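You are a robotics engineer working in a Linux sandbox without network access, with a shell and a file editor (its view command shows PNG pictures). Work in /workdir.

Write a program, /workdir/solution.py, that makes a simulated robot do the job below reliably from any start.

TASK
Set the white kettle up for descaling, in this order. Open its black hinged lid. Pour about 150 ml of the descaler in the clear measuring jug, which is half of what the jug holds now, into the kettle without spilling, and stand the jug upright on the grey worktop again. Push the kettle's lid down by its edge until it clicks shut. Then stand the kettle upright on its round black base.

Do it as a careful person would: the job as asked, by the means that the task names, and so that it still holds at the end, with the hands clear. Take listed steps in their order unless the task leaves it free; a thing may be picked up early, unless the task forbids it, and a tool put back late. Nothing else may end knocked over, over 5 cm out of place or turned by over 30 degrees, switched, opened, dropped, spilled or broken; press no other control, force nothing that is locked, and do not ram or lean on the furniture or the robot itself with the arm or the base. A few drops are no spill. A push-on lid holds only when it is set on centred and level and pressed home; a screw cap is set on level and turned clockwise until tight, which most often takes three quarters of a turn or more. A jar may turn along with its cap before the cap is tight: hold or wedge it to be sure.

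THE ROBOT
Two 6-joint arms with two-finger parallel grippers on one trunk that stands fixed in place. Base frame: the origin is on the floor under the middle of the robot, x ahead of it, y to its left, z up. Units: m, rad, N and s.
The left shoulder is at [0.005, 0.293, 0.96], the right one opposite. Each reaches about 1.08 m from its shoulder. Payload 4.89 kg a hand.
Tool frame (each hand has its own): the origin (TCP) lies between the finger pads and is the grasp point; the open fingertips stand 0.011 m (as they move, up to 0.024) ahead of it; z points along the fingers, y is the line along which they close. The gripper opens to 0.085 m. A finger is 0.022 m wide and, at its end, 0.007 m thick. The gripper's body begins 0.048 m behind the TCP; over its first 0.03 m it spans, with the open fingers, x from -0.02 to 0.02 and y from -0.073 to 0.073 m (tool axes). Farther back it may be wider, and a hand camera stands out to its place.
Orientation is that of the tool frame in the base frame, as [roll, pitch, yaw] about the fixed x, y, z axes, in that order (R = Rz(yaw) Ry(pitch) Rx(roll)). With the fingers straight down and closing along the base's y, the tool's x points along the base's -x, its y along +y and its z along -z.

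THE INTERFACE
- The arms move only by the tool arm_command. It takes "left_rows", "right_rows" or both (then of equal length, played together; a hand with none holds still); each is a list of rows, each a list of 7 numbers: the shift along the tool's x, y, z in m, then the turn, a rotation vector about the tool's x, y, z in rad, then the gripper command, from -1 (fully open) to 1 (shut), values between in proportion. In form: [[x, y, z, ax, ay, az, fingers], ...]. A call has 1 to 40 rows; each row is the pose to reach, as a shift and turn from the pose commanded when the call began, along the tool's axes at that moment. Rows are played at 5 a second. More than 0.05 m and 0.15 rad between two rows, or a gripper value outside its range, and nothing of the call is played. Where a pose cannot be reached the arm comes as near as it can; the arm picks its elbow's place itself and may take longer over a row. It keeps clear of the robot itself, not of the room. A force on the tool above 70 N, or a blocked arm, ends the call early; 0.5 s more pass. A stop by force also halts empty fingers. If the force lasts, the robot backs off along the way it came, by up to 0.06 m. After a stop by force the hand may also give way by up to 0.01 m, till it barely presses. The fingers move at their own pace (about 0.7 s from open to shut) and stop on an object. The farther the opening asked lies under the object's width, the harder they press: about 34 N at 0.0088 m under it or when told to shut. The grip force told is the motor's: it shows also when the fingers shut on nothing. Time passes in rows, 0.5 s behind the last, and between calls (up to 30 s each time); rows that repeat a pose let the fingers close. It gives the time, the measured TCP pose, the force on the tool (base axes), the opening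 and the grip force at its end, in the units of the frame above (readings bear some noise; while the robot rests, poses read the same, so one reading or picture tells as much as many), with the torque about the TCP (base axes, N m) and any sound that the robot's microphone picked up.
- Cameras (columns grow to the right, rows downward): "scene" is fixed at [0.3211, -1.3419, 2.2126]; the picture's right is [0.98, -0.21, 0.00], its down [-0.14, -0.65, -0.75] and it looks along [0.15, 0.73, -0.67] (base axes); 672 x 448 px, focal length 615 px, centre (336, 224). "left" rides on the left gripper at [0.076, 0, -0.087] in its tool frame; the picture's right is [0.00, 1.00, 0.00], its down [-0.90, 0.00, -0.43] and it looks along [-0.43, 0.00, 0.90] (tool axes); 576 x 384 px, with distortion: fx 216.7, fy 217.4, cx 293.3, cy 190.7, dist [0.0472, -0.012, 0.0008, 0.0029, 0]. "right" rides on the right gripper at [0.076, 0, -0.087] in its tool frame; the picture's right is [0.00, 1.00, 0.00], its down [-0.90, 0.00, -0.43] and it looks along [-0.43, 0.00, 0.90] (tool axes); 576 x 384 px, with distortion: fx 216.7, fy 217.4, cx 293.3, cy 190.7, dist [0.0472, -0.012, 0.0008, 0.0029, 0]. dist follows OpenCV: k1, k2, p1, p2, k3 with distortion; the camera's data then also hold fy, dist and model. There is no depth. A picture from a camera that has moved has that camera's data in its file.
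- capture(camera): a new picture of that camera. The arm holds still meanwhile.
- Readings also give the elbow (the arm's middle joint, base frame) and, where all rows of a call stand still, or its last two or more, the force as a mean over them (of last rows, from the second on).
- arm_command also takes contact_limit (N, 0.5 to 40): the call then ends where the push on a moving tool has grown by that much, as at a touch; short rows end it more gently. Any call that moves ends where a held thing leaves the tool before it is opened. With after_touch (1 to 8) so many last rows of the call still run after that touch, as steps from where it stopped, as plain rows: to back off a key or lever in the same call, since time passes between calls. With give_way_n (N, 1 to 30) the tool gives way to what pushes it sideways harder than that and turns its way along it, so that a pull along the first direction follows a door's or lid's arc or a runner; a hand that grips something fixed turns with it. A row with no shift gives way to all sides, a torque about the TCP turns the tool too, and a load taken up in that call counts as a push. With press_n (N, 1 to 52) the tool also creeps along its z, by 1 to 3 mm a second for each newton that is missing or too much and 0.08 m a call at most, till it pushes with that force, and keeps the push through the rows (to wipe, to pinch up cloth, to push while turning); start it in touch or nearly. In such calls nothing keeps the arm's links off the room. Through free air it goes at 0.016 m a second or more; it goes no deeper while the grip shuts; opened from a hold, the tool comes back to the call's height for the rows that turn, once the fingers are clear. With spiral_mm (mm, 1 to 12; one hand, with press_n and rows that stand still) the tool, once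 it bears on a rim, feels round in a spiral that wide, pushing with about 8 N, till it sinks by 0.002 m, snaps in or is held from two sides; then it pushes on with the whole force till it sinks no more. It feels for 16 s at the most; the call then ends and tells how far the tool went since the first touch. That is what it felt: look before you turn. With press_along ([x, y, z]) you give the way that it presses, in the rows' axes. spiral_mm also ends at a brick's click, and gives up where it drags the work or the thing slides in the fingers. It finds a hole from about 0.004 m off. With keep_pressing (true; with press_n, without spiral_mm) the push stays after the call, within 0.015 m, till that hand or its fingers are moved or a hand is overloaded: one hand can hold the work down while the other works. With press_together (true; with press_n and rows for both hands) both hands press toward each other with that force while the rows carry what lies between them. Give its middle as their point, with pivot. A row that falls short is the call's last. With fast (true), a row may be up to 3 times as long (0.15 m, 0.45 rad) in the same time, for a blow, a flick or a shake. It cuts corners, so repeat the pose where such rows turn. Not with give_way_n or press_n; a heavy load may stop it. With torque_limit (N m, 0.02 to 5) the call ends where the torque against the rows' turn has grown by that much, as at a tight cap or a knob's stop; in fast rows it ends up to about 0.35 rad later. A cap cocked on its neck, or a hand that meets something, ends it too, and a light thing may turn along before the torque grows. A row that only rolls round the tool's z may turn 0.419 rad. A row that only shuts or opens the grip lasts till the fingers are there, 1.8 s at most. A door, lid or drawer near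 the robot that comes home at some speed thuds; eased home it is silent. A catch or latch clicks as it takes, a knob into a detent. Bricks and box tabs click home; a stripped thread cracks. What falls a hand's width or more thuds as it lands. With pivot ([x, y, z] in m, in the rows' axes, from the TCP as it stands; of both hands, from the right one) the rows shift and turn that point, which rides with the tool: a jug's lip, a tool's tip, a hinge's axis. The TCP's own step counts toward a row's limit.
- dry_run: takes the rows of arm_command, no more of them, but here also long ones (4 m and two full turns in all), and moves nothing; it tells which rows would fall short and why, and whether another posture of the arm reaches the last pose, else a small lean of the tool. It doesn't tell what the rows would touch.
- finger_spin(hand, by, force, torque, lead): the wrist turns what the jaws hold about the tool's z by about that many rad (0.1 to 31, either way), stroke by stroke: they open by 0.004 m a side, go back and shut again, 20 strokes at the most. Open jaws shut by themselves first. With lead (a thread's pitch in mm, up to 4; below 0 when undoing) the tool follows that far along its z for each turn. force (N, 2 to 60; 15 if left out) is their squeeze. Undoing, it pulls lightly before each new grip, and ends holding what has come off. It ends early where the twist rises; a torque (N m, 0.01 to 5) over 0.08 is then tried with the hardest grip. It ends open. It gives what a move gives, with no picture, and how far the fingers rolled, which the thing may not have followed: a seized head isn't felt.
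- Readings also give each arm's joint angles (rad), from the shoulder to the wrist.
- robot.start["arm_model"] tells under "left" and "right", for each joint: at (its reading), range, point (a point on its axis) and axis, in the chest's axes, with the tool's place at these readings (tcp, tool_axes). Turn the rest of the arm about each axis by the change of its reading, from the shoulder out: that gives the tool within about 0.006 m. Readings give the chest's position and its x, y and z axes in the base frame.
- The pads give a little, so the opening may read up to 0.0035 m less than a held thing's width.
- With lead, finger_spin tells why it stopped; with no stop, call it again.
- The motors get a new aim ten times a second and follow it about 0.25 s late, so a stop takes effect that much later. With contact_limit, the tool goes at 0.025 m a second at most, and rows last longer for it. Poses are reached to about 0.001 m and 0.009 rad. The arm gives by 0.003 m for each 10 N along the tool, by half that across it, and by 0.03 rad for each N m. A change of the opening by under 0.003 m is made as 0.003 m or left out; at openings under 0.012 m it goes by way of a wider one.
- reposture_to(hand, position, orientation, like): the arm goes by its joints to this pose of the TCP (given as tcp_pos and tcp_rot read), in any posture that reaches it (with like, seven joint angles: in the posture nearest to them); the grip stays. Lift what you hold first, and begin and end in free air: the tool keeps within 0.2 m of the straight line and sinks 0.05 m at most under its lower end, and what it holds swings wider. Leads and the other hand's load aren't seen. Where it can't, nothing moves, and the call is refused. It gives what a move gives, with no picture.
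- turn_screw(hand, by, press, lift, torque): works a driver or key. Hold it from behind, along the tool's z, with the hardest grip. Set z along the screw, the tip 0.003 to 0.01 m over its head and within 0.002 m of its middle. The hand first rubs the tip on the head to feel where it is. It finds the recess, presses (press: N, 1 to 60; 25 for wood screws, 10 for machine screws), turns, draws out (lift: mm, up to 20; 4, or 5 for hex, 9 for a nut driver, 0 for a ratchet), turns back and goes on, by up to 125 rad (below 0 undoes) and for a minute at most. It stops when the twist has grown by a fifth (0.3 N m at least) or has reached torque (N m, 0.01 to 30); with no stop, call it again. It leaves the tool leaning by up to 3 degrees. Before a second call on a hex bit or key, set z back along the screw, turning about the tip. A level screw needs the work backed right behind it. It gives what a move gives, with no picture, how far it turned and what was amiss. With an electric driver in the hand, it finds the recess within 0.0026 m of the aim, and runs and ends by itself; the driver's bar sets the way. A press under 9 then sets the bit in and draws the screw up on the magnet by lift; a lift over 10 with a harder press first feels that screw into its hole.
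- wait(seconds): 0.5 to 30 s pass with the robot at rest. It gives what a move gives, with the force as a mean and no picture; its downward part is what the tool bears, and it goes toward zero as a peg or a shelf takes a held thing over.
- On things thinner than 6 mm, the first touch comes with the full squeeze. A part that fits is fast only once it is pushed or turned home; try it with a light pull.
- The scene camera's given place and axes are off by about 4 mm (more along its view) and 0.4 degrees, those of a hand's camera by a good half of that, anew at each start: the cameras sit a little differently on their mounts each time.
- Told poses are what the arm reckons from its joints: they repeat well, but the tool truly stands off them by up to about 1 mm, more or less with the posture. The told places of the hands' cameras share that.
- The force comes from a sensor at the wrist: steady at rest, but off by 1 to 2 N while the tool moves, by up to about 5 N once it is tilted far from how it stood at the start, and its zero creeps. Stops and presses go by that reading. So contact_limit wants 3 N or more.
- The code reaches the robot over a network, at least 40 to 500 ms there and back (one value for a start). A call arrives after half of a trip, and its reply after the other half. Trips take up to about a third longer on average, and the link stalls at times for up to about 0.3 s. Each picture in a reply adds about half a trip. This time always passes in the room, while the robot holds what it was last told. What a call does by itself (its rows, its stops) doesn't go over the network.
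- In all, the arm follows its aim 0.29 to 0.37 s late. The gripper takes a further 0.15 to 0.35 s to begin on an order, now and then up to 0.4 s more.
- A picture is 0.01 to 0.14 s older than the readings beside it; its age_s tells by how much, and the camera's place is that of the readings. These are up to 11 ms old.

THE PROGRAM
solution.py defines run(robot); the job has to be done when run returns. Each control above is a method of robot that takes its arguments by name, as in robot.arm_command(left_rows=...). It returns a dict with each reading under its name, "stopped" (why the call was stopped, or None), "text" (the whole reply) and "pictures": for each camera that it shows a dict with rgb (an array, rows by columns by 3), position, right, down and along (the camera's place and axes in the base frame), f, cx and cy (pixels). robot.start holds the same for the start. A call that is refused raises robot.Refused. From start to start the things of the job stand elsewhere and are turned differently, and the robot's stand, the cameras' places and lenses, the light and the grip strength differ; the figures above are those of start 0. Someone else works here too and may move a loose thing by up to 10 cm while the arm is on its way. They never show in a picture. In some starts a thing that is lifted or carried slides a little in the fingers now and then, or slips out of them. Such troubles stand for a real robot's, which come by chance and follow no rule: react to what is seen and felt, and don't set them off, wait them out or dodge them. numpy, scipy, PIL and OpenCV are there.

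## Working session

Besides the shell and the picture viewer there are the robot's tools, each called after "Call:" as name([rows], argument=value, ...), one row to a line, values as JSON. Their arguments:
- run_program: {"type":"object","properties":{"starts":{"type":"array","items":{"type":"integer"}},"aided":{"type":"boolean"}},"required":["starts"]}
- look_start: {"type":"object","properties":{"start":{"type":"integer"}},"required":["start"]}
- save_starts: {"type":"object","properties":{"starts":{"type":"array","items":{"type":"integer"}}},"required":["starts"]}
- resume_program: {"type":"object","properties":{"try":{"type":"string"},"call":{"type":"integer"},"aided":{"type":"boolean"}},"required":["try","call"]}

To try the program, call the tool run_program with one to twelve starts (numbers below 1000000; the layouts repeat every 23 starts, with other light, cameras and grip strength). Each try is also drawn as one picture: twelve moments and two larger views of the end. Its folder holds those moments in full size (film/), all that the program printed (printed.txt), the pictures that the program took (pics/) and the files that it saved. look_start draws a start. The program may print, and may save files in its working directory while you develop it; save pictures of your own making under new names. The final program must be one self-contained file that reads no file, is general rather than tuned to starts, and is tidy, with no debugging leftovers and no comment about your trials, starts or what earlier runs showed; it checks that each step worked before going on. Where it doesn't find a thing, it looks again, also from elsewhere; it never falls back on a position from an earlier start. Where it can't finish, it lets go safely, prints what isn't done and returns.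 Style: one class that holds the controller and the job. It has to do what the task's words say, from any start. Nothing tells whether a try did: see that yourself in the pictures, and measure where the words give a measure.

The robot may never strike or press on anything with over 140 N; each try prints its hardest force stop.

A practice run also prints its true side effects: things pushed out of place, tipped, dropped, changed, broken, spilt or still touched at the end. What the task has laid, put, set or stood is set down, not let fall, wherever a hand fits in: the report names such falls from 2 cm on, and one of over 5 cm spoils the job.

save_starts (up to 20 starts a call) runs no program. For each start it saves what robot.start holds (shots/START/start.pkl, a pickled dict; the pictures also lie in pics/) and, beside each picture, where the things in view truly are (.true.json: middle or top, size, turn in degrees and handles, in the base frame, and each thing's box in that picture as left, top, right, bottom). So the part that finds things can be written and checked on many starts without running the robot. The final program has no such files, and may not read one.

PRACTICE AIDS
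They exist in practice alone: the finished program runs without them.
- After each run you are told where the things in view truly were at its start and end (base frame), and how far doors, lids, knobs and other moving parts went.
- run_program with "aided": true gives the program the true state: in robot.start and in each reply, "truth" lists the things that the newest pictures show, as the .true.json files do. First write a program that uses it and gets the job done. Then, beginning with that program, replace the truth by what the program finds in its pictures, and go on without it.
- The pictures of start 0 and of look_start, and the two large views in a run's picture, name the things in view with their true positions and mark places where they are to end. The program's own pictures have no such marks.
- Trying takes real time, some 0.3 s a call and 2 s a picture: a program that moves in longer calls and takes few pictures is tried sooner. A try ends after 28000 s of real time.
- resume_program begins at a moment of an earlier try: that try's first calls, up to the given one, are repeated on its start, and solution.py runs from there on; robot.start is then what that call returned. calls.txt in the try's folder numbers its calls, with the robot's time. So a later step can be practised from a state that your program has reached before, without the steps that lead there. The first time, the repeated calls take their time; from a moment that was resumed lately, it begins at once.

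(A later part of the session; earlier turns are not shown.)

```bash
cd /workdir && cat src/a_head* src/b_arm*
```

```text
"""Set the kettle up for descaling: open its lid, pour in descaler, shut the lid, stand it on its base.

Poses are 4 x 4 matrices in the base frame. A thing's own frame has its origin under its axis,
z up and x toward its handle.
"""
import contextlib
import itertools

import cv2
import numpy as np
from scipy.interpolate import PchipInterpolator
from scipy.ndimage import map_coordinates, maximum_filter
from scipy.sparse.csgraph import dijkstra
from scipy.spatial.distance import cdist
from scipy.spatial.transform import Rotation

X, Y, Z = np.eye(3)
DEG = np.pi / 180
HANDS = ("right", "left")
SIDE = {"left": 1, "right": -1}
OTHER = {"left": "right", "right": "left"}
FULL_GAP = 0.0853
UPPER_ARM, FOREARM, WRIST_OFFSET, WRIST_LINK, HAND_LENGTH = 0.425, 0.392, 0.134, 0.1, 0.242
CAMERA = np.array([0.076, 0.0, -0.087])

WORKTOP_Z = 0.91
WORKTOP_DEPTH, WORKTOP_WIDTH = 0.609, 0.576
HINGE = np.array([0.0585, 0.0, 0.199])
KNOB = np.array([-0.016, 0.0, 0.2235])
LID_OPEN = 82 * DEG
KETTLE_GRIP = np.array([0.1215, 0.0, 0.11])
JUG_LIP = np.array([-0.072, 0.0, 0.145])
JUG_GRIP = np.array([0.075, 0.0, 0.105])
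JUG_FLOOR, JUG_INSIDE, JUG_FLARE, JUG_WEIR = 0.004, 0.0475, 0.069, 0.065
MEASURE = 150.0
AMOUNTS = np.arange(40.0, 450.0, 2.0)
BASE_SEAT = 0.017
KETTLE_LIFT, KETTLE_HOVER = 0.045, 0.031
GATE = 165 * DEG
JAW_ROLL = 26 * DEG
KETTLE_SLANT = 20 * DEG

FOUND = {"worktop": 0.3, "kettle": 0.28, "jug": 0.36, "base": 0.48}
STILL_THERE = {"kettle": 0.14, "jug": 0.24, "base": 0.16}
CHANCE = {"sharp": 0.1, "wide": 0.25}
STANDING_SPREAD = 5, 5, 1, 0.1, 0.1, 4
PERCHED_SPREAD = 6, 6, 3, 2.5, 2.5, 4
HELD_SPREAD = {"jug": (1.5, 3, 10, 2, 1.2, 2), "kettle": (4, 4, 8, 3, 6, 4)}

inv = np.linalg.inv
Trouble = RuntimeError


def unit(v):
    return v / np.linalg.norm(v, axis=-1, keepdims=True)


def dot(a, b):
    return np.sum(a * b, axis=-1)


def wrap(angle):
    return (angle + np.pi) % (2 * np.pi) - np.pi


def heading(angle):
    return np.stack([np.cos(angle), np.sin(angle), np.zeros_like(angle)], -1)


def pose(position, rotation=np.eye(3)):
    result = np.eye(4)
    result[:3, :3], result[:3, 3] = rotation, position
    return result


def frame(position, z, x):
    """The pose whose z axis is z and whose x axis lies as near to x as it can."""
    z = unit(z)
    x = unit(x - z * (x @ z))
    return pose(position, np.stack([x, np.cross(z, x), z], 1))


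def turn(axis, angle, about=np.zeros(3)):
    rotation = Rotation.from_rotvec(axis * angle).as_matrix()
    return pose(about - rotation @ about, rotation)


def standing(x, y, yaw, height=0.0):
    return pose([x, y, WORKTOP_Z + height]) @ turn(Z, yaw)


def yaw_of(place):
    return np.arctan2(place[1, 0], place[0, 0])


def tilt_of(place):
    return np.arccos(np.clip(place[2, 2], -1, 1))


def moved(place, points):
    return points @ np.swapaxes(place[..., :3, :3], -1, -2) + place[..., None, :3, 3]


def apart(a, b):
    """Distance and angle between two poses."""
    return np.linalg.norm(a[:3, 3] - b[:3, 3]), Rotation.from_matrix(a[:3, :3].T @ b[:3, :3]).magnitude()


def through(places, step=0.03, angle=0.12):
    """Poses along straight lines through the given ones, at most step and angle apart."""
    result = [places[0]]
    for a, b in zip(places, places[1:]):
        spin = Rotation.from_matrix(a[:3, :3].T @ b[:3, :3]).as_rotvec()
        shift = b[:3, 3] - a[:3, 3]
        count = max(1, int(np.ceil(max(np.linalg.norm(shift) / step, np.linalg.norm(spin) / angle))))
        shares = np.arange(1, count + 1)[:, None] / count
        for share, rotation in zip(shares, Rotation.from_rotvec(shares * spin).as_matrix()):
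            result.append(pose(a[:3, 3] + share * shift, a[:3, :3] @ rotation))
    return np.array(result)


def ring(radius, height, count, start=0.0, stop=2 * np.pi):
    angles = start + (stop - start) * (np.arange(count) + 0.5) / count
    return heading(angles) * radius + height * Z


def stroke(points, normal, half=(1e-4, 1e-4), sides=(0,), dark=False, facing=False, taper=0.0, weight=1.0):
    """Samples of a bar along a flat curve, a row each, whose edges show in a picture.

    half: its half widths in the curve's plane and along the normal. sides: 1 and -1 for both edges,
    0 for the outer one. dark: it is darker than what lies behind. facing: it shows only on the side
    turned to the eye. taper: by what share it widens per metre.
    """
    middles, tangents = (points[1:] + points[:-1]) / 2, unit(np.diff(points, axis=0))
    rows = np.hstack([middles, tangents, np.cross(tangents, normal), normal + 0 * middles])
    extras = [np.broadcast_arrays(*half, side, dark, facing, taper, weight, rows[:, 0])[:-1] for side in sides]
    return np.vstack([np.column_stack([rows, *extra]) for extra in extras])


def loop(radius, height, count, spout=(0, 0)):
    """A closed level curve round z; spout gives what its radius gains, at steps of 10 degrees from -x."""
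    angles = np.linspace(-np.pi, np.pi, count + 1)
    gain = np.interp(np.pi - np.abs(angles), np.arange(len(spout)) * 10 * DEG, spout)
    return heading(angles) * (radius + gain)[:, None] + height * Z


def bend(corners, count):
    """A smooth curve in the xz plane through these (x, z)."""
    lengths = np.append(0, np.cumsum(np.linalg.norm(np.diff(corners, axis=0), axis=1)))
    return np.insert(PchipInterpolator(lengths, corners)(np.linspace(0, lengths[-1], count + 1)), 1, 0, axis=1)


def wall(radius, flare, low, high, count):
    """The two edges of an upright cone."""
    heights = np.linspace(low, high, count + 1)
    radii = radius + flare * (heights[1:] + heights[:-1]) / 2
    return stroke(np.outer(heights, Z), Y, (radii, radii), (1, -1), taper=flare / radii)


def lid_outline(angle):
    swing, edge = turn(Y, angle, HINGE), np.maximum(loop(0.052, 0.198, 36), [-0.039, -1, -1])
    return np.vstack([stroke(moved(swing, edge), swing[:3, 2], (0.006, 0.0038), dark=True),
                      stroke(moved(swing, loop(0.0075, 0.221, 10) - 0.016 * X), swing[:3, 2], (0.004, 0.004), weight=0.5)])


BACK = pose(-0.075 * Z)
JUG_LIFT = pose(0.11 * Z)

FINGERS = np.vstack([stroke(np.linspace((x, sign * y1, z1), (x, sign * y2, z2), 6) / 1000, X, sides=(1,))
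                     for sign in (1, -1) for x, y1, z1, y2, z2 in [
                         (11.7, 72.9, -51.6, 74.2, -40), (11.7, 72.7, -35.8, 68.8, -34.2), (5.2, 68.5, -31.8, 62.7, -29.6),
                         (4.2, 58.3, -19.8, 58.2, 1.8), (-12.8, 43.6, 9.2, 43.7, -23.9), (17.7, 29.9, -48.4, 20.6, -59.3),
                         (18.2, 12.9, -53, 7.6, -53.1), (9.2, 49.5, 9.7, 44.9, 9.7)]])
WORKTOP_EDGES = [stroke(np.linspace(start, end, 38), Z, sides=(1,), dark=True)
                 for start, end in [(0.5 * Y, 0 * Y), (0 * X, 0.45 * X)]]
SPOUT = 0.0244, 0.0164, 0.0055, 0.0026, 0.0016, 0
LID = {angle: lid_outline(angle) for angle in (0.0, LID_OPEN)}
ROUND_PARTS = {
    "kettle": np.vstack([wall(0.078, -0.104, 0.012, 0.18, 14),
                         stroke(loop(0.079, 0.0115, 40), Z, (0.0027, 0.005), (1, -1), dark=True, facing=True, weight=0.7)]),
    "jug": np.vstack([wall(0.05, 0.069, 0.004, 0.13, 14), stroke(loop(0.0486, 0.0028, 36), Z, (0.002, 0.002), facing=True)]),
    "base": stroke(loop(0.0858, 0.012, 48), Z, (0.0052, 0.0128), dark=True)}
RIMS = {
    "kettle": np.vstack([stroke(loop(0.0556, 0.1947, 48, SPOUT), Z, dark=True),
                         stroke(loop(0.058, 0.1955, 48, SPOUT), Z, (0.0024, 0.0024), weight=0.5)]),
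    "jug": stroke(loop(0.059, 0.145, 48, (0.0115, 0.0088, 0.0022, 0.0005, 0)), Z, (0.001, 0.0006), (1, -1), weight=0.5)}
HANDLES = {
    "kettle": np.vstack([
        stroke(bend([(0.066, 0.178), (0.096, 0.179), (0.1174, 0.159), (0.12, 0.121), (0.1227, 0.071), (0.111, 0.048),
                     (0.082, 0.04)], 22), Y, (0.011, 0.011), (1, -1), dark=True),
        stroke(np.outer(np.linspace(0.104, 0.126, 4), heading(-61.4 * DEG)) + 0.0214 * Z, Z, (0.013, 0.005), (1, -1), dark=True)]),
    "jug": stroke(bend([(0.062, 0.135), (0.079, 0.136), (0.091, 0.129), (0.0954, 0.12), (0.0925, 0.037)], 16),
                  Y, (0.006, 0.0098), (1, -1))}


class KettleJob:
    """The two-arm controller and the job that it does."""

    def __init__(self, robot):
        self.robot = robot
        self.readings = dict(robot.start)
        self.aim = {hand: self.tool(hand) for hand in HANDS}
        self.fingers = {hand: -1.0 for hand in HANDS}
        self.heard = ""
        self.corner = None
        self.place = {}
        self.lid = 0.0
        self.load = {}
        self.reserved = {}
        self.parked = {}
        for hand in HANDS:
            _, centres, radii = self.arm_balls(hand, self.inverse(hand, self.rest_pose(hand)[None]), FULL_GAP)
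            self.parked[hand] = centres[0], radii
        self.mount = {hand: self.find_mount(hand, robot.start["pictures"][hand]) for hand in HANDS}
        self.full = None
        self.left = 2 * MEASURE
        self.poured = False

    # ---- Arm geometry ----

    @staticmethod
    def inverse(hand, tools):
        """Joint angles (elbow up, hand under the wrist) for tool poses; NaN where out of reach."""
        side = SIDE[hand]
        along, across = tools[:, :3, 2], tools[:, :3, 0]
        wrist = tools[:, :3, 3] - HAND_LENGTH * along - [0.06, side * 0.42, 0.96]
        with np.errstate(invalid="ignore", divide="ignore"):
            swing = np.arctan2(wrist[:, 1], wrist[:, 0]) + side * np.arcsin(WRIST_OFFSET / np.hypot(*wrist[:, :2].T))
            out = heading(swing)
            inward = -side * np.cross(Z, out)
            yaw = np.arccos(np.clip(dot(inward, along), -1, 1))
            normal = (inward * np.cos(yaw)[:, None] - along) / np.sin(yaw)[:, None]
            pitch = np.arctan2(dot(normal, out), normal[:, 2])
            link = out * np.cos(pitch)[:, None] - np.sin(pitch)[:, None] * Z
            reach, rise = dot(wrist - WRIST_LINK * link, out), (wrist - WRIST_LINK * link)[:, 2]
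            elbow = np.arccos((reach ** 2 + rise ** 2 - UPPER_ARM ** 2 - FOREARM ** 2) / (2 * UPPER_ARM * FOREARM))
            lift = np.arctan2(reach, rise) - np.arctan2(FOREARM * np.sin(elbow), UPPER_ARM + FOREARM * np.cos(elbow))
            bend = wrap(lift + elbow - pitch - 1.8) + 1.8
            roll = np.arctan2(side * dot(np.cross(link, across), along), -dot(link, across))
        return np.stack([-side * swing, lift, elbow, bend, yaw, roll], 1)

    @staticmethod
    def forward(hand, joints):
        """Tool poses, and the centres and radii of balls that cover the arm, for joint angles."""
        side = SIDE[hand]
        _, lift, elbow, bend, yaw, roll = joints.T[:, :, None]
        out = heading(-side * joints[:, 0])
        inward = -side * np.cross(Z, out)
        root = np.array([0.06, side * 0.42, 0.96]) + 0 * out
        middle = root + UPPER_ARM * (out * np.sin(lift) + Z * np.cos(lift))
        first = middle + FOREARM * (out * np.sin(lift + elbow) + Z * np.cos(lift + elbow))
        pitch = lift + elbow - bend
        link, normal = out * np.cos(pitch) - Z * np.sin(pitch), out * np.sin(pitch) + Z * np.cos(pitch)
        second = first + WRIST_OFFSET * inward
        wrist = second + WRIST_LINK * link
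        along = inward * np.cos(yaw) - normal * np.sin(yaw)
        across = side * np.cross(along, link) * np.sin(roll) - link * np.cos(roll)
        tools = np.tile(np.eye(4), (len(joints), 1, 1))
        tools[:, :3] = np.stack([across, np.cross(along, across), along, wrist + HAND_LENGTH * along], 2)
        balls = [(root + (middle - root) * k / 5 + 0.138 * inward, 0.068) for k in range(6)] + [(middle, 0.068)]
        balls += [(middle + (first - middle) * k / 7, 0.05) for k in range(1, 8)]
        balls += [(centre, 0.052) for centre in (first + 0.06 * inward, second - 0.02 * link, second + 0.04 * link,
                                                 wrist - 0.02 * along, wrist + 0.03 * along, wrist + 0.075 * along)]
        return tools, np.stack([centre for centre, _ in balls], 1), np.array([radius for _, radius in balls])

    @staticmethod
    def hand_balls(gap):
        """Balls (x, y, z, radius) that cover the gripper and its camera; the first six are the fingers'."""
        fingers = [(0, gap / 2 + 0.005, 0.007, 0.012), (0, gap / 2 + 0.008, -0.012, 0.013),
                   (0, gap / 2 + 0.017, -0.035, 0.019), (0, 0.05, -0.075, 0.025), (0.08, 0.018, -0.102, 0.028)]
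        pairs = [(x, sign * y, z, radius) for x, y, z, radius in fingers for sign in (1, -1)]
        return np.array(pairs + [(0, 0, -0.088, 0.04), (0, 0, -0.125, 0.042), (0.05, 0, -0.13, 0.025),
                                 (-0.045, 0, -0.13, 0.02)])

    # ---- Clearance ----

    def columns(self, name):
        """Upright cylinders (x, y, radius, bottom, top) that cover a standing thing."""
        parts = {
            "kettle": [(0, 0, 0.078, 0, 0.07), (0, 0, 0.072, 0.07, 0.13), (0, 0, 0.066, 0.13, 0.209),
                       (-0.016, 0, 0.012, 0.2, 0.228), (-0.063, 0, 0.02, 0.16, 0.2), (0.121, 0, 0.015, 0.035, 0.19),
                       (0.097, 0, 0.015, 0.035, 0.192), (0.075, 0, 0.015, 0.035, 0.192), (0.05, -0.092, 0.02, 0, 0.032)],
            "jug": [(0, 0, 0.061, 0, 0.146), (-0.054, 0, 0.019, 0.11, 0.146), (0.072, 0, 0.014, 0.12, 0.144),
                    (0.091, 0, 0.014, 0.035, 0.144)],
            "base": [(0, 0, 0.09, 0, 0.023)]}[name]
        if name == "kettle" and self.lid > 0.5:
            parts += [(0.052, 0.018 * k, 0.016, 0.2, 0.303 - 0.003 * k * k) for k in range(-3, 4)]
            parts += [(0.068, 0, 0.014, 0.26, 0.29)]
        parts, place = np.array(parts), self.place[name]
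        centres = moved(place, parts[:, :3] * [1, 1, 0])
        return np.column_stack([centres[:, :2], parts[:, 2], parts[:, 3:] + place[2, 3]])

    @staticmethod
    def hull(name):
        """Points on the outside of a thing, in its own frame."""
        if name == "jug":
            return np.vstack([ring(0.05 + 0.069 * z, z, 14) for z in (0, 0.05, 0.1, 0.145)]
                             + [JUG_LIP, (0.102, 0, 0.035), (0.102, 0, 0.09), (0.102, 0, 0.14)])
        return np.vstack([ring(0.078 - 0.092 * z, z, 16) for z in (0, 0.06, 0.13, 0.2)]
                         + [(-0.081, 0, 0.196), (0.048, -0.124, 0.02), (0.079, -0.107, 0.02)]
                         + [(0.137, y, z) for y in (-0.012, 0.012) for z in (0.05, 0.11, 0.17)])

    def room_distance(self, points, worktop=True):
        """Distance of points from the furniture and what stands about, placed from the worktop's near right corner."""
        if self.corner is None or "kettle" not in self.place:
            return np.minimum(np.maximum(points[..., 2] - 1.17, 0.25 - points[..., 0]), 0.74 - points[..., 0])
        x, y = self.corner
        back = max(x + WORKTOP_DEPTH, self.place["base"][0, 3] + 0.108 if "base" in self.place else 0)
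        boxes = [(back, -2, 0, 2, 2, 3), (back - 0.21, -2, 1.42, 2, y + 0.064, 3), (back - 0.2, -2, 0, 2, y - 0.066, 1.1),
                 (back - 0.28, y + 0.754, 0, 2, 2, 1.25), (-1, -0.15, 0, 0.1, 0.15, 1.0), (-1, -0.05, 0, 0, 0.05, 1.4)]
        boxes = np.array(boxes + [(0.22, -2, 0, 2, 2, WORKTOP_Z)] * worktop)
        outside = np.maximum(boxes[:, :3] - points[..., None, :], points[..., None, :] - boxes[:, 3:])
        distance = (np.linalg.norm(np.maximum(outside, 0), axis=-1) + np.minimum(outside.max(-1), 0)).min(-1)
        clutter = np.array([(x + 0.385, y + 0.486, 0.08, 0, 0.98), (x + 0.553, y + 0.53, 0.04, 0, 1.14),
                            (back, y + 0.325, 0.035, 1.02, 1.12)])
        return np.minimum(distance, self.column_distance(points, clutter))

    @staticmethod
    def column_distance(points, columns):
        x, y, z = (points[..., k, None] for k in range(3))
        wide = np.hypot(x - columns[:, 0], y - columns[:, 1]) - columns[:, 2]
        high = np.maximum(columns[:, 3] - z, z - columns[:, 4])
        return (np.hypot(np.maximum(wide, 0), np.maximum(high, 0)) + np.minimum(np.maximum(wide, high), 0)).min(-1)

    def arm_balls(self, hand, joints, gap):
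        """Tool poses, and the centres and radii of the balls of the arm followed by those of its hand."""
        tools, centres, radii = self.forward(hand, joints)
        balls = self.hand_balls(gap)
        return tools, np.concatenate([centres, moved(tools, balls[:, :3])], 1), np.append(radii, balls[:, 3])

    @contextlib.contextmanager
    def supposing(self, lid=None, **places):
        """Lets plans be tried with the lid or things placed otherwise."""
        kept = self.place, self.lid
        self.place, self.lid = {**self.place, **places}, self.lid if lid is None else lid
        yield
        self.place, self.lid = kept

    def clearance(self, hand, joints, gap=FULL_GAP, near=None, load=None, alone=False):
        """The least room around an arm at each of these sets of joint angles.

        The gripper and its load may come close to the thing named by near. With alone, the other
        arm is taken to be parked.
        """
        tools, centres, radii = self.arm_balls(hand, joints, gap)
        room = [self.room_distance(centres[:, 4:]) - radii[4:]]
        carried = {name for name, _ in self.load.values()} | {load[0] if load else None}
        points = moved(tools @ load[1], self.hull(load[0])) if load else None
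        for name in set(self.place) - carried:
            free = self.column_distance(centres, self.columns(name)) - radii
            room.append(free[:, :20] if name == near else free)
            if load and name != near:
                room.append(self.column_distance(points, self.columns(name)))
        if load:
            room.append(self.room_distance(points, worktop=False))
        spread = np.linalg.norm(centres[:, 20:, None] - centres[:, None, :13], axis=-1)
        room.append(spread - radii[20:, None] - radii[:13])
        others, sizes = self.parked[OTHER[hand]] if alone else self.occupied(OTHER[hand])
        room.append(cdist(centres.reshape(-1, 3), others).reshape(len(centres), len(radii), -1) - radii[:, None] - sizes - 0.01)
        return np.min([free.reshape(len(joints), -1).min(1) for free in room], 0)

    def occupied(self, hand):
        """Balls that cover an arm and its load as it stands, and wherever it is about to go."""
        tools, centres, radii = self.arm_balls(hand, np.vstack([self.joints(hand), *self.reserved.get(hand, ())]), FULL_GAP)
        if hand in self.load:
            name, grip = self.load[hand]
            points = moved(tools @ grip, self.hull(name)[::2])
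            centres, radii = np.concatenate([centres, points], 1), np.append(radii, np.full(points.shape[1], 0.02))
        return centres.reshape(-1, 3), np.tile(radii, len(tools))

    @staticmethod
    def slack(joints):
        """How far (rad) a run of joint angles keeps from the joints' ends and from awkward postures."""
        if not np.isfinite(joints).all() or np.abs(np.diff(joints, axis=0)).max(initial=0) > 0.6:
            return -1.0
        low, high = np.array([[-1.6, -1.3, 0.25, -1.0, 0.2, -2.9], [1.6, 1.8, 2.7, 4.6, 2.72, 2.9]])
        return min((joints - low).min(), (high - joints).min())

    def ease(self, hand, poses, alone=True, **options):
        """A score from 0 to 2 for the room and reach along these tool poses; -1 where they can't be made."""
        joints = self.inverse(hand, np.asarray(poses))
        slack = self.slack(joints)
        room = self.clearance(hand, joints, alone=alone, **options).min() if slack >= 0 else 0
        return -1.0 if room < 0.004 else 2 * min(room / 0.025, slack / 0.25, 1)
```

```bash
cd /workdir && cat src/c_motion* src/d_plan*
```

```text
    # ---- Motion ----

    def note(self, reply):
        self.readings.update(reply)
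        self.heard += "".join(line for line in reply["text"].splitlines() if line.startswith("heard"))
        return reply

    def tool(self, hand):
        rotation = Rotation.from_euler("xyz", self.readings[hand + "_tcp_rot"]).as_matrix()
        return pose(self.readings[hand + "_tcp_pos"], rotation)

    def joints(self, hand):
        return np.delete(self.readings[hand + "_joint angles"], 2)

    def gap(self, hand):
        return self.readings[hand + "_finger_gap"]

    def force(self, hand):
        return np.array(self.readings[hand + "_contact_force"])

    def follow(self, hand, poses, step=0.04, angle=0.13, touch=None):
        """Moves the tool through poses. With touch (N) it ends at a contact; the result tells whether it did."""
        path = through([self.aim[hand], *poses], step, angle)[1:]
        for part in np.array_split(path, (len(path) + 39) // 40):
            steps = inv(self.aim[hand]) @ part
            rows = np.column_stack([steps[:, :3, 3], Rotation.from_matrix(steps[:, :3, :3]).as_rotvec(),
                                    np.full(len(part), self.fingers[hand])])
            limit = {"contact_limit": touch} if touch else {}
            stopped = self.note(self.robot.arm_command(**{hand + "_rows": rows.tolist()}, **limit))["stopped"]
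            if touch and stopped and "as much as was asked" in stopped:
                line = through([self.aim[hand], *part], 0.0005)
                self.aim[hand] = line[np.linalg.norm(line[:, :3, 3] - self.tool(hand)[:3, 3], axis=1).argmin()]
                return True
            distance, twist = apart(part[-1], self.tool(hand))
            self.aim[hand] = part[-1]
            if stopped or distance > 0.015 or twist > 0.15:
                self.aim[hand] = self.tool(hand)
                if stopped and "left the tool" in stopped:
                    self.load.pop(hand, None)
                raise Trouble(f"the {hand} arm didn't get there: {stopped or 'it fell short'}")
        return False

    def set_gap(self, gap, hand):
        """Sets the opening that the next rows ask for."""
        self.fingers[hand] = float(np.clip(1 - 2 * gap / FULL_GAP, -1, 1))

    def jaws(self, hand, gap):
        self.set_gap(gap, hand)
        self.follow(hand, [self.aim[hand]])

    def pause(self, seconds):
        self.note(self.robot.wait(seconds=seconds))

    def route(self, hand, goal):
        """Tool poses on a free way to the goal, in legs that are straight in the joints; None if there is none."""
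        ends = np.array([self.aim[hand], goal])
        stops = self.inverse(hand, np.vstack([ends, pose(0.1 * Z) @ ends, ends @ BACK, self.rest_pose(hand)[None]]))
        if not np.isfinite(stops[:2]).all():
            return None
        scatter = np.random.default_rng(0).normal(size=(30, *stops.shape)) * np.linspace(0.1, 0.5, 30)[:, None, None]
        stops = np.vstack([stops, *(stops + scatter)])
        stops = np.array([stop for k, stop in enumerate(stops) if k < 2 or self.slack(stop[None]) > 0.03])
        tight = self.clearance(hand, stops[:2]) - 0.004

        def free(joints):
            return self.clearance(hand, joints) >= np.minimum((tight + 0.02 * cdist(joints, stops[:2])).min(1), 0.025)

        stops = stops[free(stops)]
        costs = cdist(stops, stops) + 0.3
        for _ in range(400):
            onward = dijkstra(costs, indices=1, return_predecessors=True)[1]
            here, legs = 0, []
            while onward[here] >= 0:
                ahead = onward[here]
                tools = self.forward(hand, np.linspace(stops[here], stops[ahead], 9))[0]
                distance, twist = np.sum([apart(*pair) for pair in zip(tools, tools[1:])], 0)
                legs.append(np.linspace(stops[here], stops[ahead], 2 + int(max(distance / 0.04, twist / 0.13)))[1:])
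                if not free(legs[-1]).all():
                    costs[here, ahead] = costs[ahead, here] = np.inf
                    break
                here = ahead
            if here == 1 or not legs:
                return self.forward(hand, np.vstack(legs))[0] if legs else None
        return None

    def travel(self, hand, goal, gap=FULL_GAP, ask_way=True):
        """Takes an empty hand to the goal; the other arm makes way where it has to and is free to."""
        self.set_gap(gap, hand)
        if max(apart(self.aim[hand], goal)) > 1e-4:
            poses = self.route(hand, goal)
            if poses is None and ask_way and not self.load:
                self.travel(OTHER[hand], self.rest_pose(OTHER[hand]), ask_way=False)
                poses = self.route(hand, goal)
            if poses is None:
                raise Trouble(f"no free way for the {hand} arm")
            self.follow(hand, poses, 0.049, 0.148)

    @staticmethod
    def rest_pose(hand):
        return frame(np.array([0.32, SIDE[hand] * 0.58, 1.32]), -Z, -X)

    def park(self, hand):
        self.travel(hand, self.rest_pose(hand))

    @staticmethod
    def viewpoint(target, bearing, elevation, distance, roll):
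        """The tool pose whose camera looks at the target from there, keeping it clear of the fingers."""
        sight = -(heading(bearing) * np.cos(elevation) + Z * np.sin(elevation))
        up = turn(sight, roll)[:3, :3] @ (Z * np.cos(elevation) - heading(bearing) * np.sin(elevation))
        return frame(target - distance * sight, sight, up) @ turn(Y, 13 * DEG) @ pose(-CAMERA)

    def viewpoints(self, hands, target, bearings, elevations, distances, sights=()):
        """Hands and tool poses for a picture of the target, the best first; earlier choices and a free sight count for more."""
        options = []
        for hand in hands:
            busy = OTHER[hand] in self.load
            balls = self.occupied(OTHER[hand]) if busy else None
            choices = itertools.product(enumerate(bearings), enumerate(elevations), enumerate(distances))
            for (i, bearing), (j, elevation), (k, distance) in choices:
                tools = np.array([self.viewpoint(target, bearing, elevation * DEG, distance, roll)
                                  for roll in np.arange(6) * 60 * DEG])
                cost = 0.5 * i / len(bearings) + 0.2 * j + 0.2 * k + 0.5 * hands.index(hand)
                if len(sights):
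                    cost += 3 * (1 - self.in_sight(moved(tools[0], CAMERA[None])[0], sights, balls).mean())
                for tool, joints in zip(tools, self.inverse(hand, tools)):
                    ease = self.ease(hand, [tool], alone=not busy, gap=FULL_GAP) if self.slack(joints[None]) > 0.05 else 0
                    if ease > 1:
                        options.append((cost - ease + 0.05 * np.abs(joints - self.joints(hand)).max(), hand, tool))
        return [option[1:] for option in sorted(options, key=lambda option: option[0])]

    def go_to_view(self, choices):
        """Takes a hand to the first of the viewpoints that it gets to, and gives that hand."""
        for hand, tool in choices[:12]:
            if OTHER[hand] not in self.load:
                self.park(OTHER[hand])
            try:
                self.travel(hand, tool)
                return hand
            except Trouble:
                if self.readings["stopped"]:
                    raise
        return None

    def behind_kettle(self, eye, points):
        """Which points the kettle's body and lid hide from the eye, all in the kettle's frame."""
        rays = points - eye + 1e-9
        bottom, top = -eye[..., 2] / rays[..., 2], (0.194 - eye[..., 2]) / rays[..., 2]
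        low, high = np.maximum(np.minimum(bottom, top), 0), np.minimum(np.maximum(bottom, top), 1)
        nearest = -dot(rays[..., :2], eye[..., :2]) / dot(rays[..., :2], rays[..., :2])
        hidden = False
        for share in low, np.clip(nearest, low, high):
            x, y, z = np.moveaxis(eye + rays * share[..., None], -1, 0)
            hidden = hidden | (np.hypot(x, y) < 0.073 - 0.098 * z)
        lid = turn(Y, self.lid, HINGE) @ pose(HINGE * Z)
        share = (lid[:3, 3] - eye) @ lid[:3, 2] / (rays @ lid[:3, 2])
        x, y, _ = np.moveaxis((eye + rays * share[..., None] - lid[:3, 3]) @ lid[:3, :3], -1, 0)
        return (hidden & (low < high)) | ((np.hypot(x, y) < 0.053) & (x > -0.038) & (0 < share) & (share < 1))

    def in_sight(self, eye, points, balls=None):
        """Which points are not hidden from the eye by the kettle's body or by these balls."""
        local = moved(inv(self.where("kettle")), np.vstack([eye, points]))
        free = ~self.behind_kettle(local[0], local[1:])
        if balls is not None:
            rays, centres = points - eye, balls[0] - eye
            shares = np.clip(rays @ centres.T / dot(rays, rays)[:, None], 0, 1)
            free &= (np.linalg.norm(shares[..., None] * rays[:, None] - centres, axis=-1) > balls[1]).all(1)
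        return free

    def where(self, name):
        """A thing's pose, standing or in a hand; None where it isn't known."""
        for hand, (held, grip) in self.load.items():
            if held == name:
                return self.aim[hand] @ grip
        return self.place.get(name)

    def look(self, *wishes):
        """A view from the best of the viewpoints."""
        hand = self.go_to_view(self.viewpoints(*wishes))
        if hand is None:
            raise Trouble("no way to a viewpoint")
        return self.snap(hand)

    @staticmethod
    def need(plan, purpose):
        if plan[0] < 0:
            raise Trouble("no way to " + purpose)
        return plan[1]

    # ---- Plans: each gives a score, below zero where there is no way, and the choices that earn it ----

    @staticmethod
    def best(options):
        """The (score, choice) with the highest score."""
        return max(options, key=lambda option: option[0], default=(-1.0, None))

    @staticmethod
    def less(score, cost):
        return score if score < 0 else max(score - cost, 0.0)

    def knob_poses(self, grip):
        """Poses to come in on the lid's knob, to swing it open about the hinge, and to draw back."""
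        swing = np.array([self.place["kettle"] @ turn(Y, angle, HINGE) @ grip for angle in np.linspace(0, LID_OPEN - DEG, 24)])
        return through([swing[0] @ BACK, swing[0]], 0.015), swing, through([swing[-1], swing[-1] @ BACK], 0.015)

    def plan_opening(self):
        """The hand and its grip on the knob."""
        options = []
        for bearing, lean in [(0, 20), (0, 35), (45, 35), (-45, 35), (80, 35), (-80, 35)]:
            cost = abs(bearing) / 150 + (lean - 20) / 50
            for hand, flip in itertools.product(HANDS, (-1, 1)):
                slant = turn(Z, bearing * DEG, KNOB) @ turn(Y, -lean * DEG, KNOB)
                grip = pose(0.002 * Z) @ slant @ frame(KNOB + (0.0075 + lean / 6000) * Z, -Z, flip * X)
                ease = self.ease(hand, np.vstack(self.knob_poses(grip)), gap=0.06, near="kettle")
                options.append((self.less(ease, cost), (hand, grip)))
            if self.best(options)[0] >= 2 - cost:
                break
        return self.best(options)

    def push_poses(self, flip, lean):
        """Poses to come behind the open lid's edge, either side of the knob, to follow the edge down and to press it."""
        def at(angle):
            edge = HINGE + turn(Y, angle)[:3, :3] @ [-0.094, 0, 0.005]
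            tool = turn(Y, -15 * DEG + (lean + 15 * DEG) * angle / LID_OPEN) @ frame(np.zeros(3), -Z, flip * X)
            return self.place["kettle"] @ pose(edge + 0.011 * flip * tool[:3, 0] - 0.02 * tool[:3, 2]) @ tool
        arc = np.array([at(angle) for angle in np.linspace(LID_OPEN, 7 * DEG, 20)])
        behind = pose(0.022 * self.place["kettle"][:3, 0]) @ arc[0]
        return through([pose(0.04 * Z) @ behind, behind, arc[0]], 0.015), arc, through([arc[-1], at(-5 * DEG)], 0.004)

    def plan_shutting(self):
        """The hand, its flip and its lean behind the lid."""
        return self.best((self.less(self.ease(hand, np.vstack(self.push_poses(flip, lean * DEG)), gap=0.04, near="kettle"),
                                    abs(lean - 10) / 100), (hand, flip, lean * DEG))
                         for hand, flip, lean in itertools.product(HANDS, (-1, 1), (10, -15)))

    def pouring(self, side, tilt):
        """The jug's pose at a tilt, pouring into the kettle from the given compass side, clear of the open lid."""
        kettle = self.place["kettle"]
        reach = np.interp(tilt / DEG, [0, 45], [0.125, 0.015])
        height = np.interp(tilt / DEG, [45, 68], [0.257, 0.232])
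        x, y = kettle[:2, 3] - kettle[:2, 0] * np.interp(abs(wrap(side - yaw_of(kettle))) / DEG, [90, 140], [0.033, 0])
        return standing(x, y, side) @ pose([reach, 0, height]) @ turn(Y, -tilt) @ pose(-JUG_LIP)

    def round_kettle(self, start, goal, bulge, extra_turn):
        """Upright poses of a carried thing from start to goal, on a curve round the kettle."""
        centre = self.place["kettle"][:3, 3] * [1, 1, 0]
        a, b, share = start[:3, 3] - centre, goal[:3, 3] - centre, np.linspace(0, 1, 17)
        bearing = np.arctan2(a[1], a[0])
        bearings = bearing + share * wrap(np.arctan2(b[1], b[0]) - bearing)
        radii = np.hypot(*a[:2]) * (1 - share) + np.hypot(*b[:2]) * share + bulge * np.sin(np.pi * share)
        points = centre + heading(bearings) * radii[:, None] + np.outer(a[2] * (1 - share) + b[2] * share, Z)
        yaws = yaw_of(start) + share * (wrap(yaw_of(goal) - yaw_of(start)) + extra_turn)
        return np.array([pose(point) @ turn(Z, yaw) for point, yaw in zip(points, yaws)])

    def plan_jug_carry(self, hand, grip, start, goal, alone=True):
        """The jug's poses between two places in the air."""
        long_way = -2 * np.pi * np.sign(wrap(yaw_of(goal) - yaw_of(start)))
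        options = []
        for extra_turn, bulge in itertools.product((0, long_way), (0, 0.05, 0.1)):
            path = self.round_kettle(start, goal, bulge, extra_turn)
            ease = self.ease(hand, path @ grip, alone, gap=0.05, load=("jug", inv(grip)))
            options.append((self.less(ease, bulge + 0.05 * abs(extra_turn)), path))
            if ease > 1.8:
                break
        return self.best(options)

    def plan_pouring_side(self, hand, grip, start):
        """The side of the kettle from which the jug, now in the air at start, is poured."""
        spout, options, found = yaw_of(self.place["kettle"]) + np.pi, [], (-1.0, None)
        for side in spout + np.arange(-90, 91, 15) * DEG:
            poses = [self.pouring(side, tilt) @ grip for tilt in np.linspace(0, 74 * DEG, 12)]
            ease = self.ease(hand, poses, gap=0.05, near="kettle", load=("jug", inv(grip)))
            cost = 0.5 * np.linalg.norm(self.pouring(side, 0)[:2, 3] - start[:2, 3]) + 0.15 * (side - spout) ** 2
            options.append((self.less(ease, cost), ease, cost, side))
        for hope, ease, cost, side in sorted(options, reverse=True):
            if hope > found[0]:
                carry, _ = self.plan_jug_carry(hand, grip, start, self.pouring(side, 0))
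                found = self.best([found, (self.less(min(ease, carry), cost), side)])
        return found

    def plan_pouring(self):
        """The hand and its grip on the jug: one finger inside the back wall, the other outside the handle."""
        jug, options = self.place["jug"], []
        for hand, flip in itertools.product(HANDS, (1, -1)):
            grip = frame(JUG_GRIP, -Z - 0.06 * X, flip * Y)
            ease = self.ease(hand, through([jug @ grip, JUG_LIFT @ jug @ grip]), gap=0.07, near="jug")
            if ease > self.best(options)[0]:
                options.append((min(ease, self.plan_pouring_side(hand, grip, JUG_LIFT @ jug)[0]), (hand, grip)))
        return self.best(options)

    def plan_return(self, hand):
        """The held jug's poses on the way to a free place at or near the one it came from, and that place."""
        grip, now, home, (x, y) = inv(self.load[hand][1]), self.where("jug"), self.place["jug"], self.corner
        if apart(now, home)[0] < 0.04:
            return 2.0, (np.array([pose(0.025 * Z) @ home] * 17), home)
        start = standing(*now[:2, 3], yaw_of(now), JUG_LIFT[2, 3])
        shifts = [np.zeros(3)] + [length * heading(bearing * DEG) for length in (0.04, 0.08, 0.14) for bearing in range(0, 360, 45)]
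        options = []
        for cost, shift, spin in sorted((8 * np.linalg.norm(shift) + 0.3 * abs(spin), tuple(shift), spin)
                                        for shift in shifts for spin in np.arange(-3, 4) * 50 * DEG):
            goal = standing(*(home[:2, 3] + shift[:2]), yaw_of(home) + spin)
            if self.best(options)[0] > 1.2 - cost:
                break
            if any(shift) and not (goal[0, 3] > x + 0.085 and y + 0.08 < goal[1, 3] < y + WORKTOP_WIDTH - 0.075):
                continue
            ease = self.ease(hand, through([goal @ grip, JUG_LIFT @ goal @ grip]), False, gap=0.07, load=self.load[hand])
            if ease >= 0:
                carry, path = self.plan_jug_carry(hand, grip, start, JUG_LIFT @ goal, alone=False)
                options.append((self.less(min(ease, carry), cost), (path, goal)))
        return self.best(options)

    def kettle_stops(self, start, spin, bearing):
        """Poses of the kettle low over the worktop: at start, before the base at a bearing, and on to above its middle."""
        base, yaw = self.place["base"][:3, 3], yaw_of(start)
        reach = min(0.19, np.linalg.norm((start[:3, 3] - base)[:2]))
        stops = [(start[:3, 3], 0, KETTLE_LIFT)]
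        stops += [(base + share * reach * heading(bearing), turned * spin, height) for share, turned, height in
                  [(1, 0.7, KETTLE_LIFT), (0.4, 1, KETTLE_LIFT), (0, 1, KETTLE_LIFT), (0, 1, KETTLE_HOVER)]]
        return [standing(*point[:2], yaw + turned, height) for point, turned, height in stops]

    def plan_kettle_way(self, hand, grip, start):
        """The turn with which the kettle in this grip is carried to its base, and the bearing from which it comes in.

        It best comes in facing the wall, so that a cord in its way is brushed to the back.
        """
        x, y = start[:2, 3] - self.place["base"][:2, 3]
        ways = [(0.15 * abs(spin) + cost, spin, bearing) for spin in np.arange(-160, 161, 20) * DEG
                for cost, bearing in [(0, GATE), (0.6, np.arctan2(y, x))]]
        found = -1.0, None
        for cost, *way in sorted(ways):
            if 2 - cost > found[0]:
                stops = self.kettle_stops(start, *way)
                ease = self.ease(hand, through(stops, 0.04, 0.25) @ grip, gap=0.045, near="base", load=("kettle", inv(grip)))
                if ease - cost > found[0]:
                    seated = standing(*stops[-1][:2, 3], yaw_of(stops[-1]), BASE_SEAT)
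                    with self.supposing(kettle=seated):
                        leave = self.ease(hand, through([seated @ grip, seated @ grip @ BACK]), gap=0.052, near="kettle")
                    found = self.best([found, (self.less(min(ease, leave), cost), way)])
        return found

    def plan_carrying(self):
        """The hand and its grip on the kettle: jaws rolled across the handle's bar, so that their edges take the weight."""
        kettle, options = self.place["kettle"], []
        for hand, way, flip in itertools.product(HANDS, (1, -1), (1, -1)):
            level = frame(np.zeros(3), way * Y, flip * (Z * np.cos(JAW_ROLL) + X * np.sin(JAW_ROLL)))
            grip = pose(KETTLE_GRIP) @ turn(X, -way * KETTLE_SLANT) @ level @ pose(0.002 * Z)
            ease = self.ease(hand, through([kettle @ grip @ BACK, kettle @ grip]), gap=0.052, near="kettle")
            if ease > self.best(options)[0]:
                options.append((min(ease, self.plan_kettle_way(hand, grip, kettle)[0]), (hand, grip)))
        return self.best(options)

    def plan_sliding(self, path):
        """The hand and its grip on the handle's top with which the kettle is slid along these poses."""
        options = []
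        for hand, flip in itertools.product(HANDS, (1,) if self.lid else (1, -1)):
            bar = np.array([0.098, 0, 0.185])
            grip = turn(Y, 30 * DEG if self.lid else 0, bar) @ frame(bar, -Z, flip * X)
            ease = self.ease(hand, path @ grip, gap=0.05, near="base", load=("kettle", inv(grip)))
            for end in path[0], path[-1]:
                with self.supposing(kettle=end):
                    ease = ease if ease < 0 else min(ease, self.ease(hand, [end @ grip @ BACK], gap=0.05, near="kettle"))
            options.append((ease, (hand, grip)))
        return self.best(options)

    def plan_shift(self, steps):
        """Poses along which to slide the kettle so that the steps, given as (plan, lid angle), become easy."""
        kettle, (x, y) = self.place["kettle"], self.corner

        def rate(place, bar):
            score = 2.0
            for plan, lid in steps:
                if score > bar:
                    with self.supposing(kettle=place, lid=lid):
                        score = min(score, plan()[0])
            return score

        found = rate(kettle, -1), None
        shifts = [np.zeros(3)] + [length * heading(bearing * DEG) for length in (0.05, 0.1, 0.15) for bearing in range(0, 360, 60)]
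        moves = [(0.2 + 0.12 * abs(spin) + 3 * np.linalg.norm(shift), spin, tuple(shift))
                 for spin in np.arange(-180, 181, 20) * DEG for shift in shifts]
        for cost, spin, shift in sorted(moves)[1:]:
            goal = kettle[:3, 3] + shift
            if found[0] > 0.9 or found[0] > 2 - cost:
                break
            if any(shift) and not (goal[0] > x + 0.093 and goal[1] > y + 0.085 and np.linalg.norm(goal - self.place["base"][:3, 3]) > 0.23):
                continue
            path = np.array([pose(share * np.array(shift)) @ kettle @ turn(Z, share * spin) for share in np.linspace(0, 1, 13)])
            slide = self.plan_sliding(path)[0]
            if slide >= 0:
                found = self.best([found, (self.less(min(slide + 1, rate(path[-1], max(found[0], 0) + cost)), cost), path)])
        return found
```

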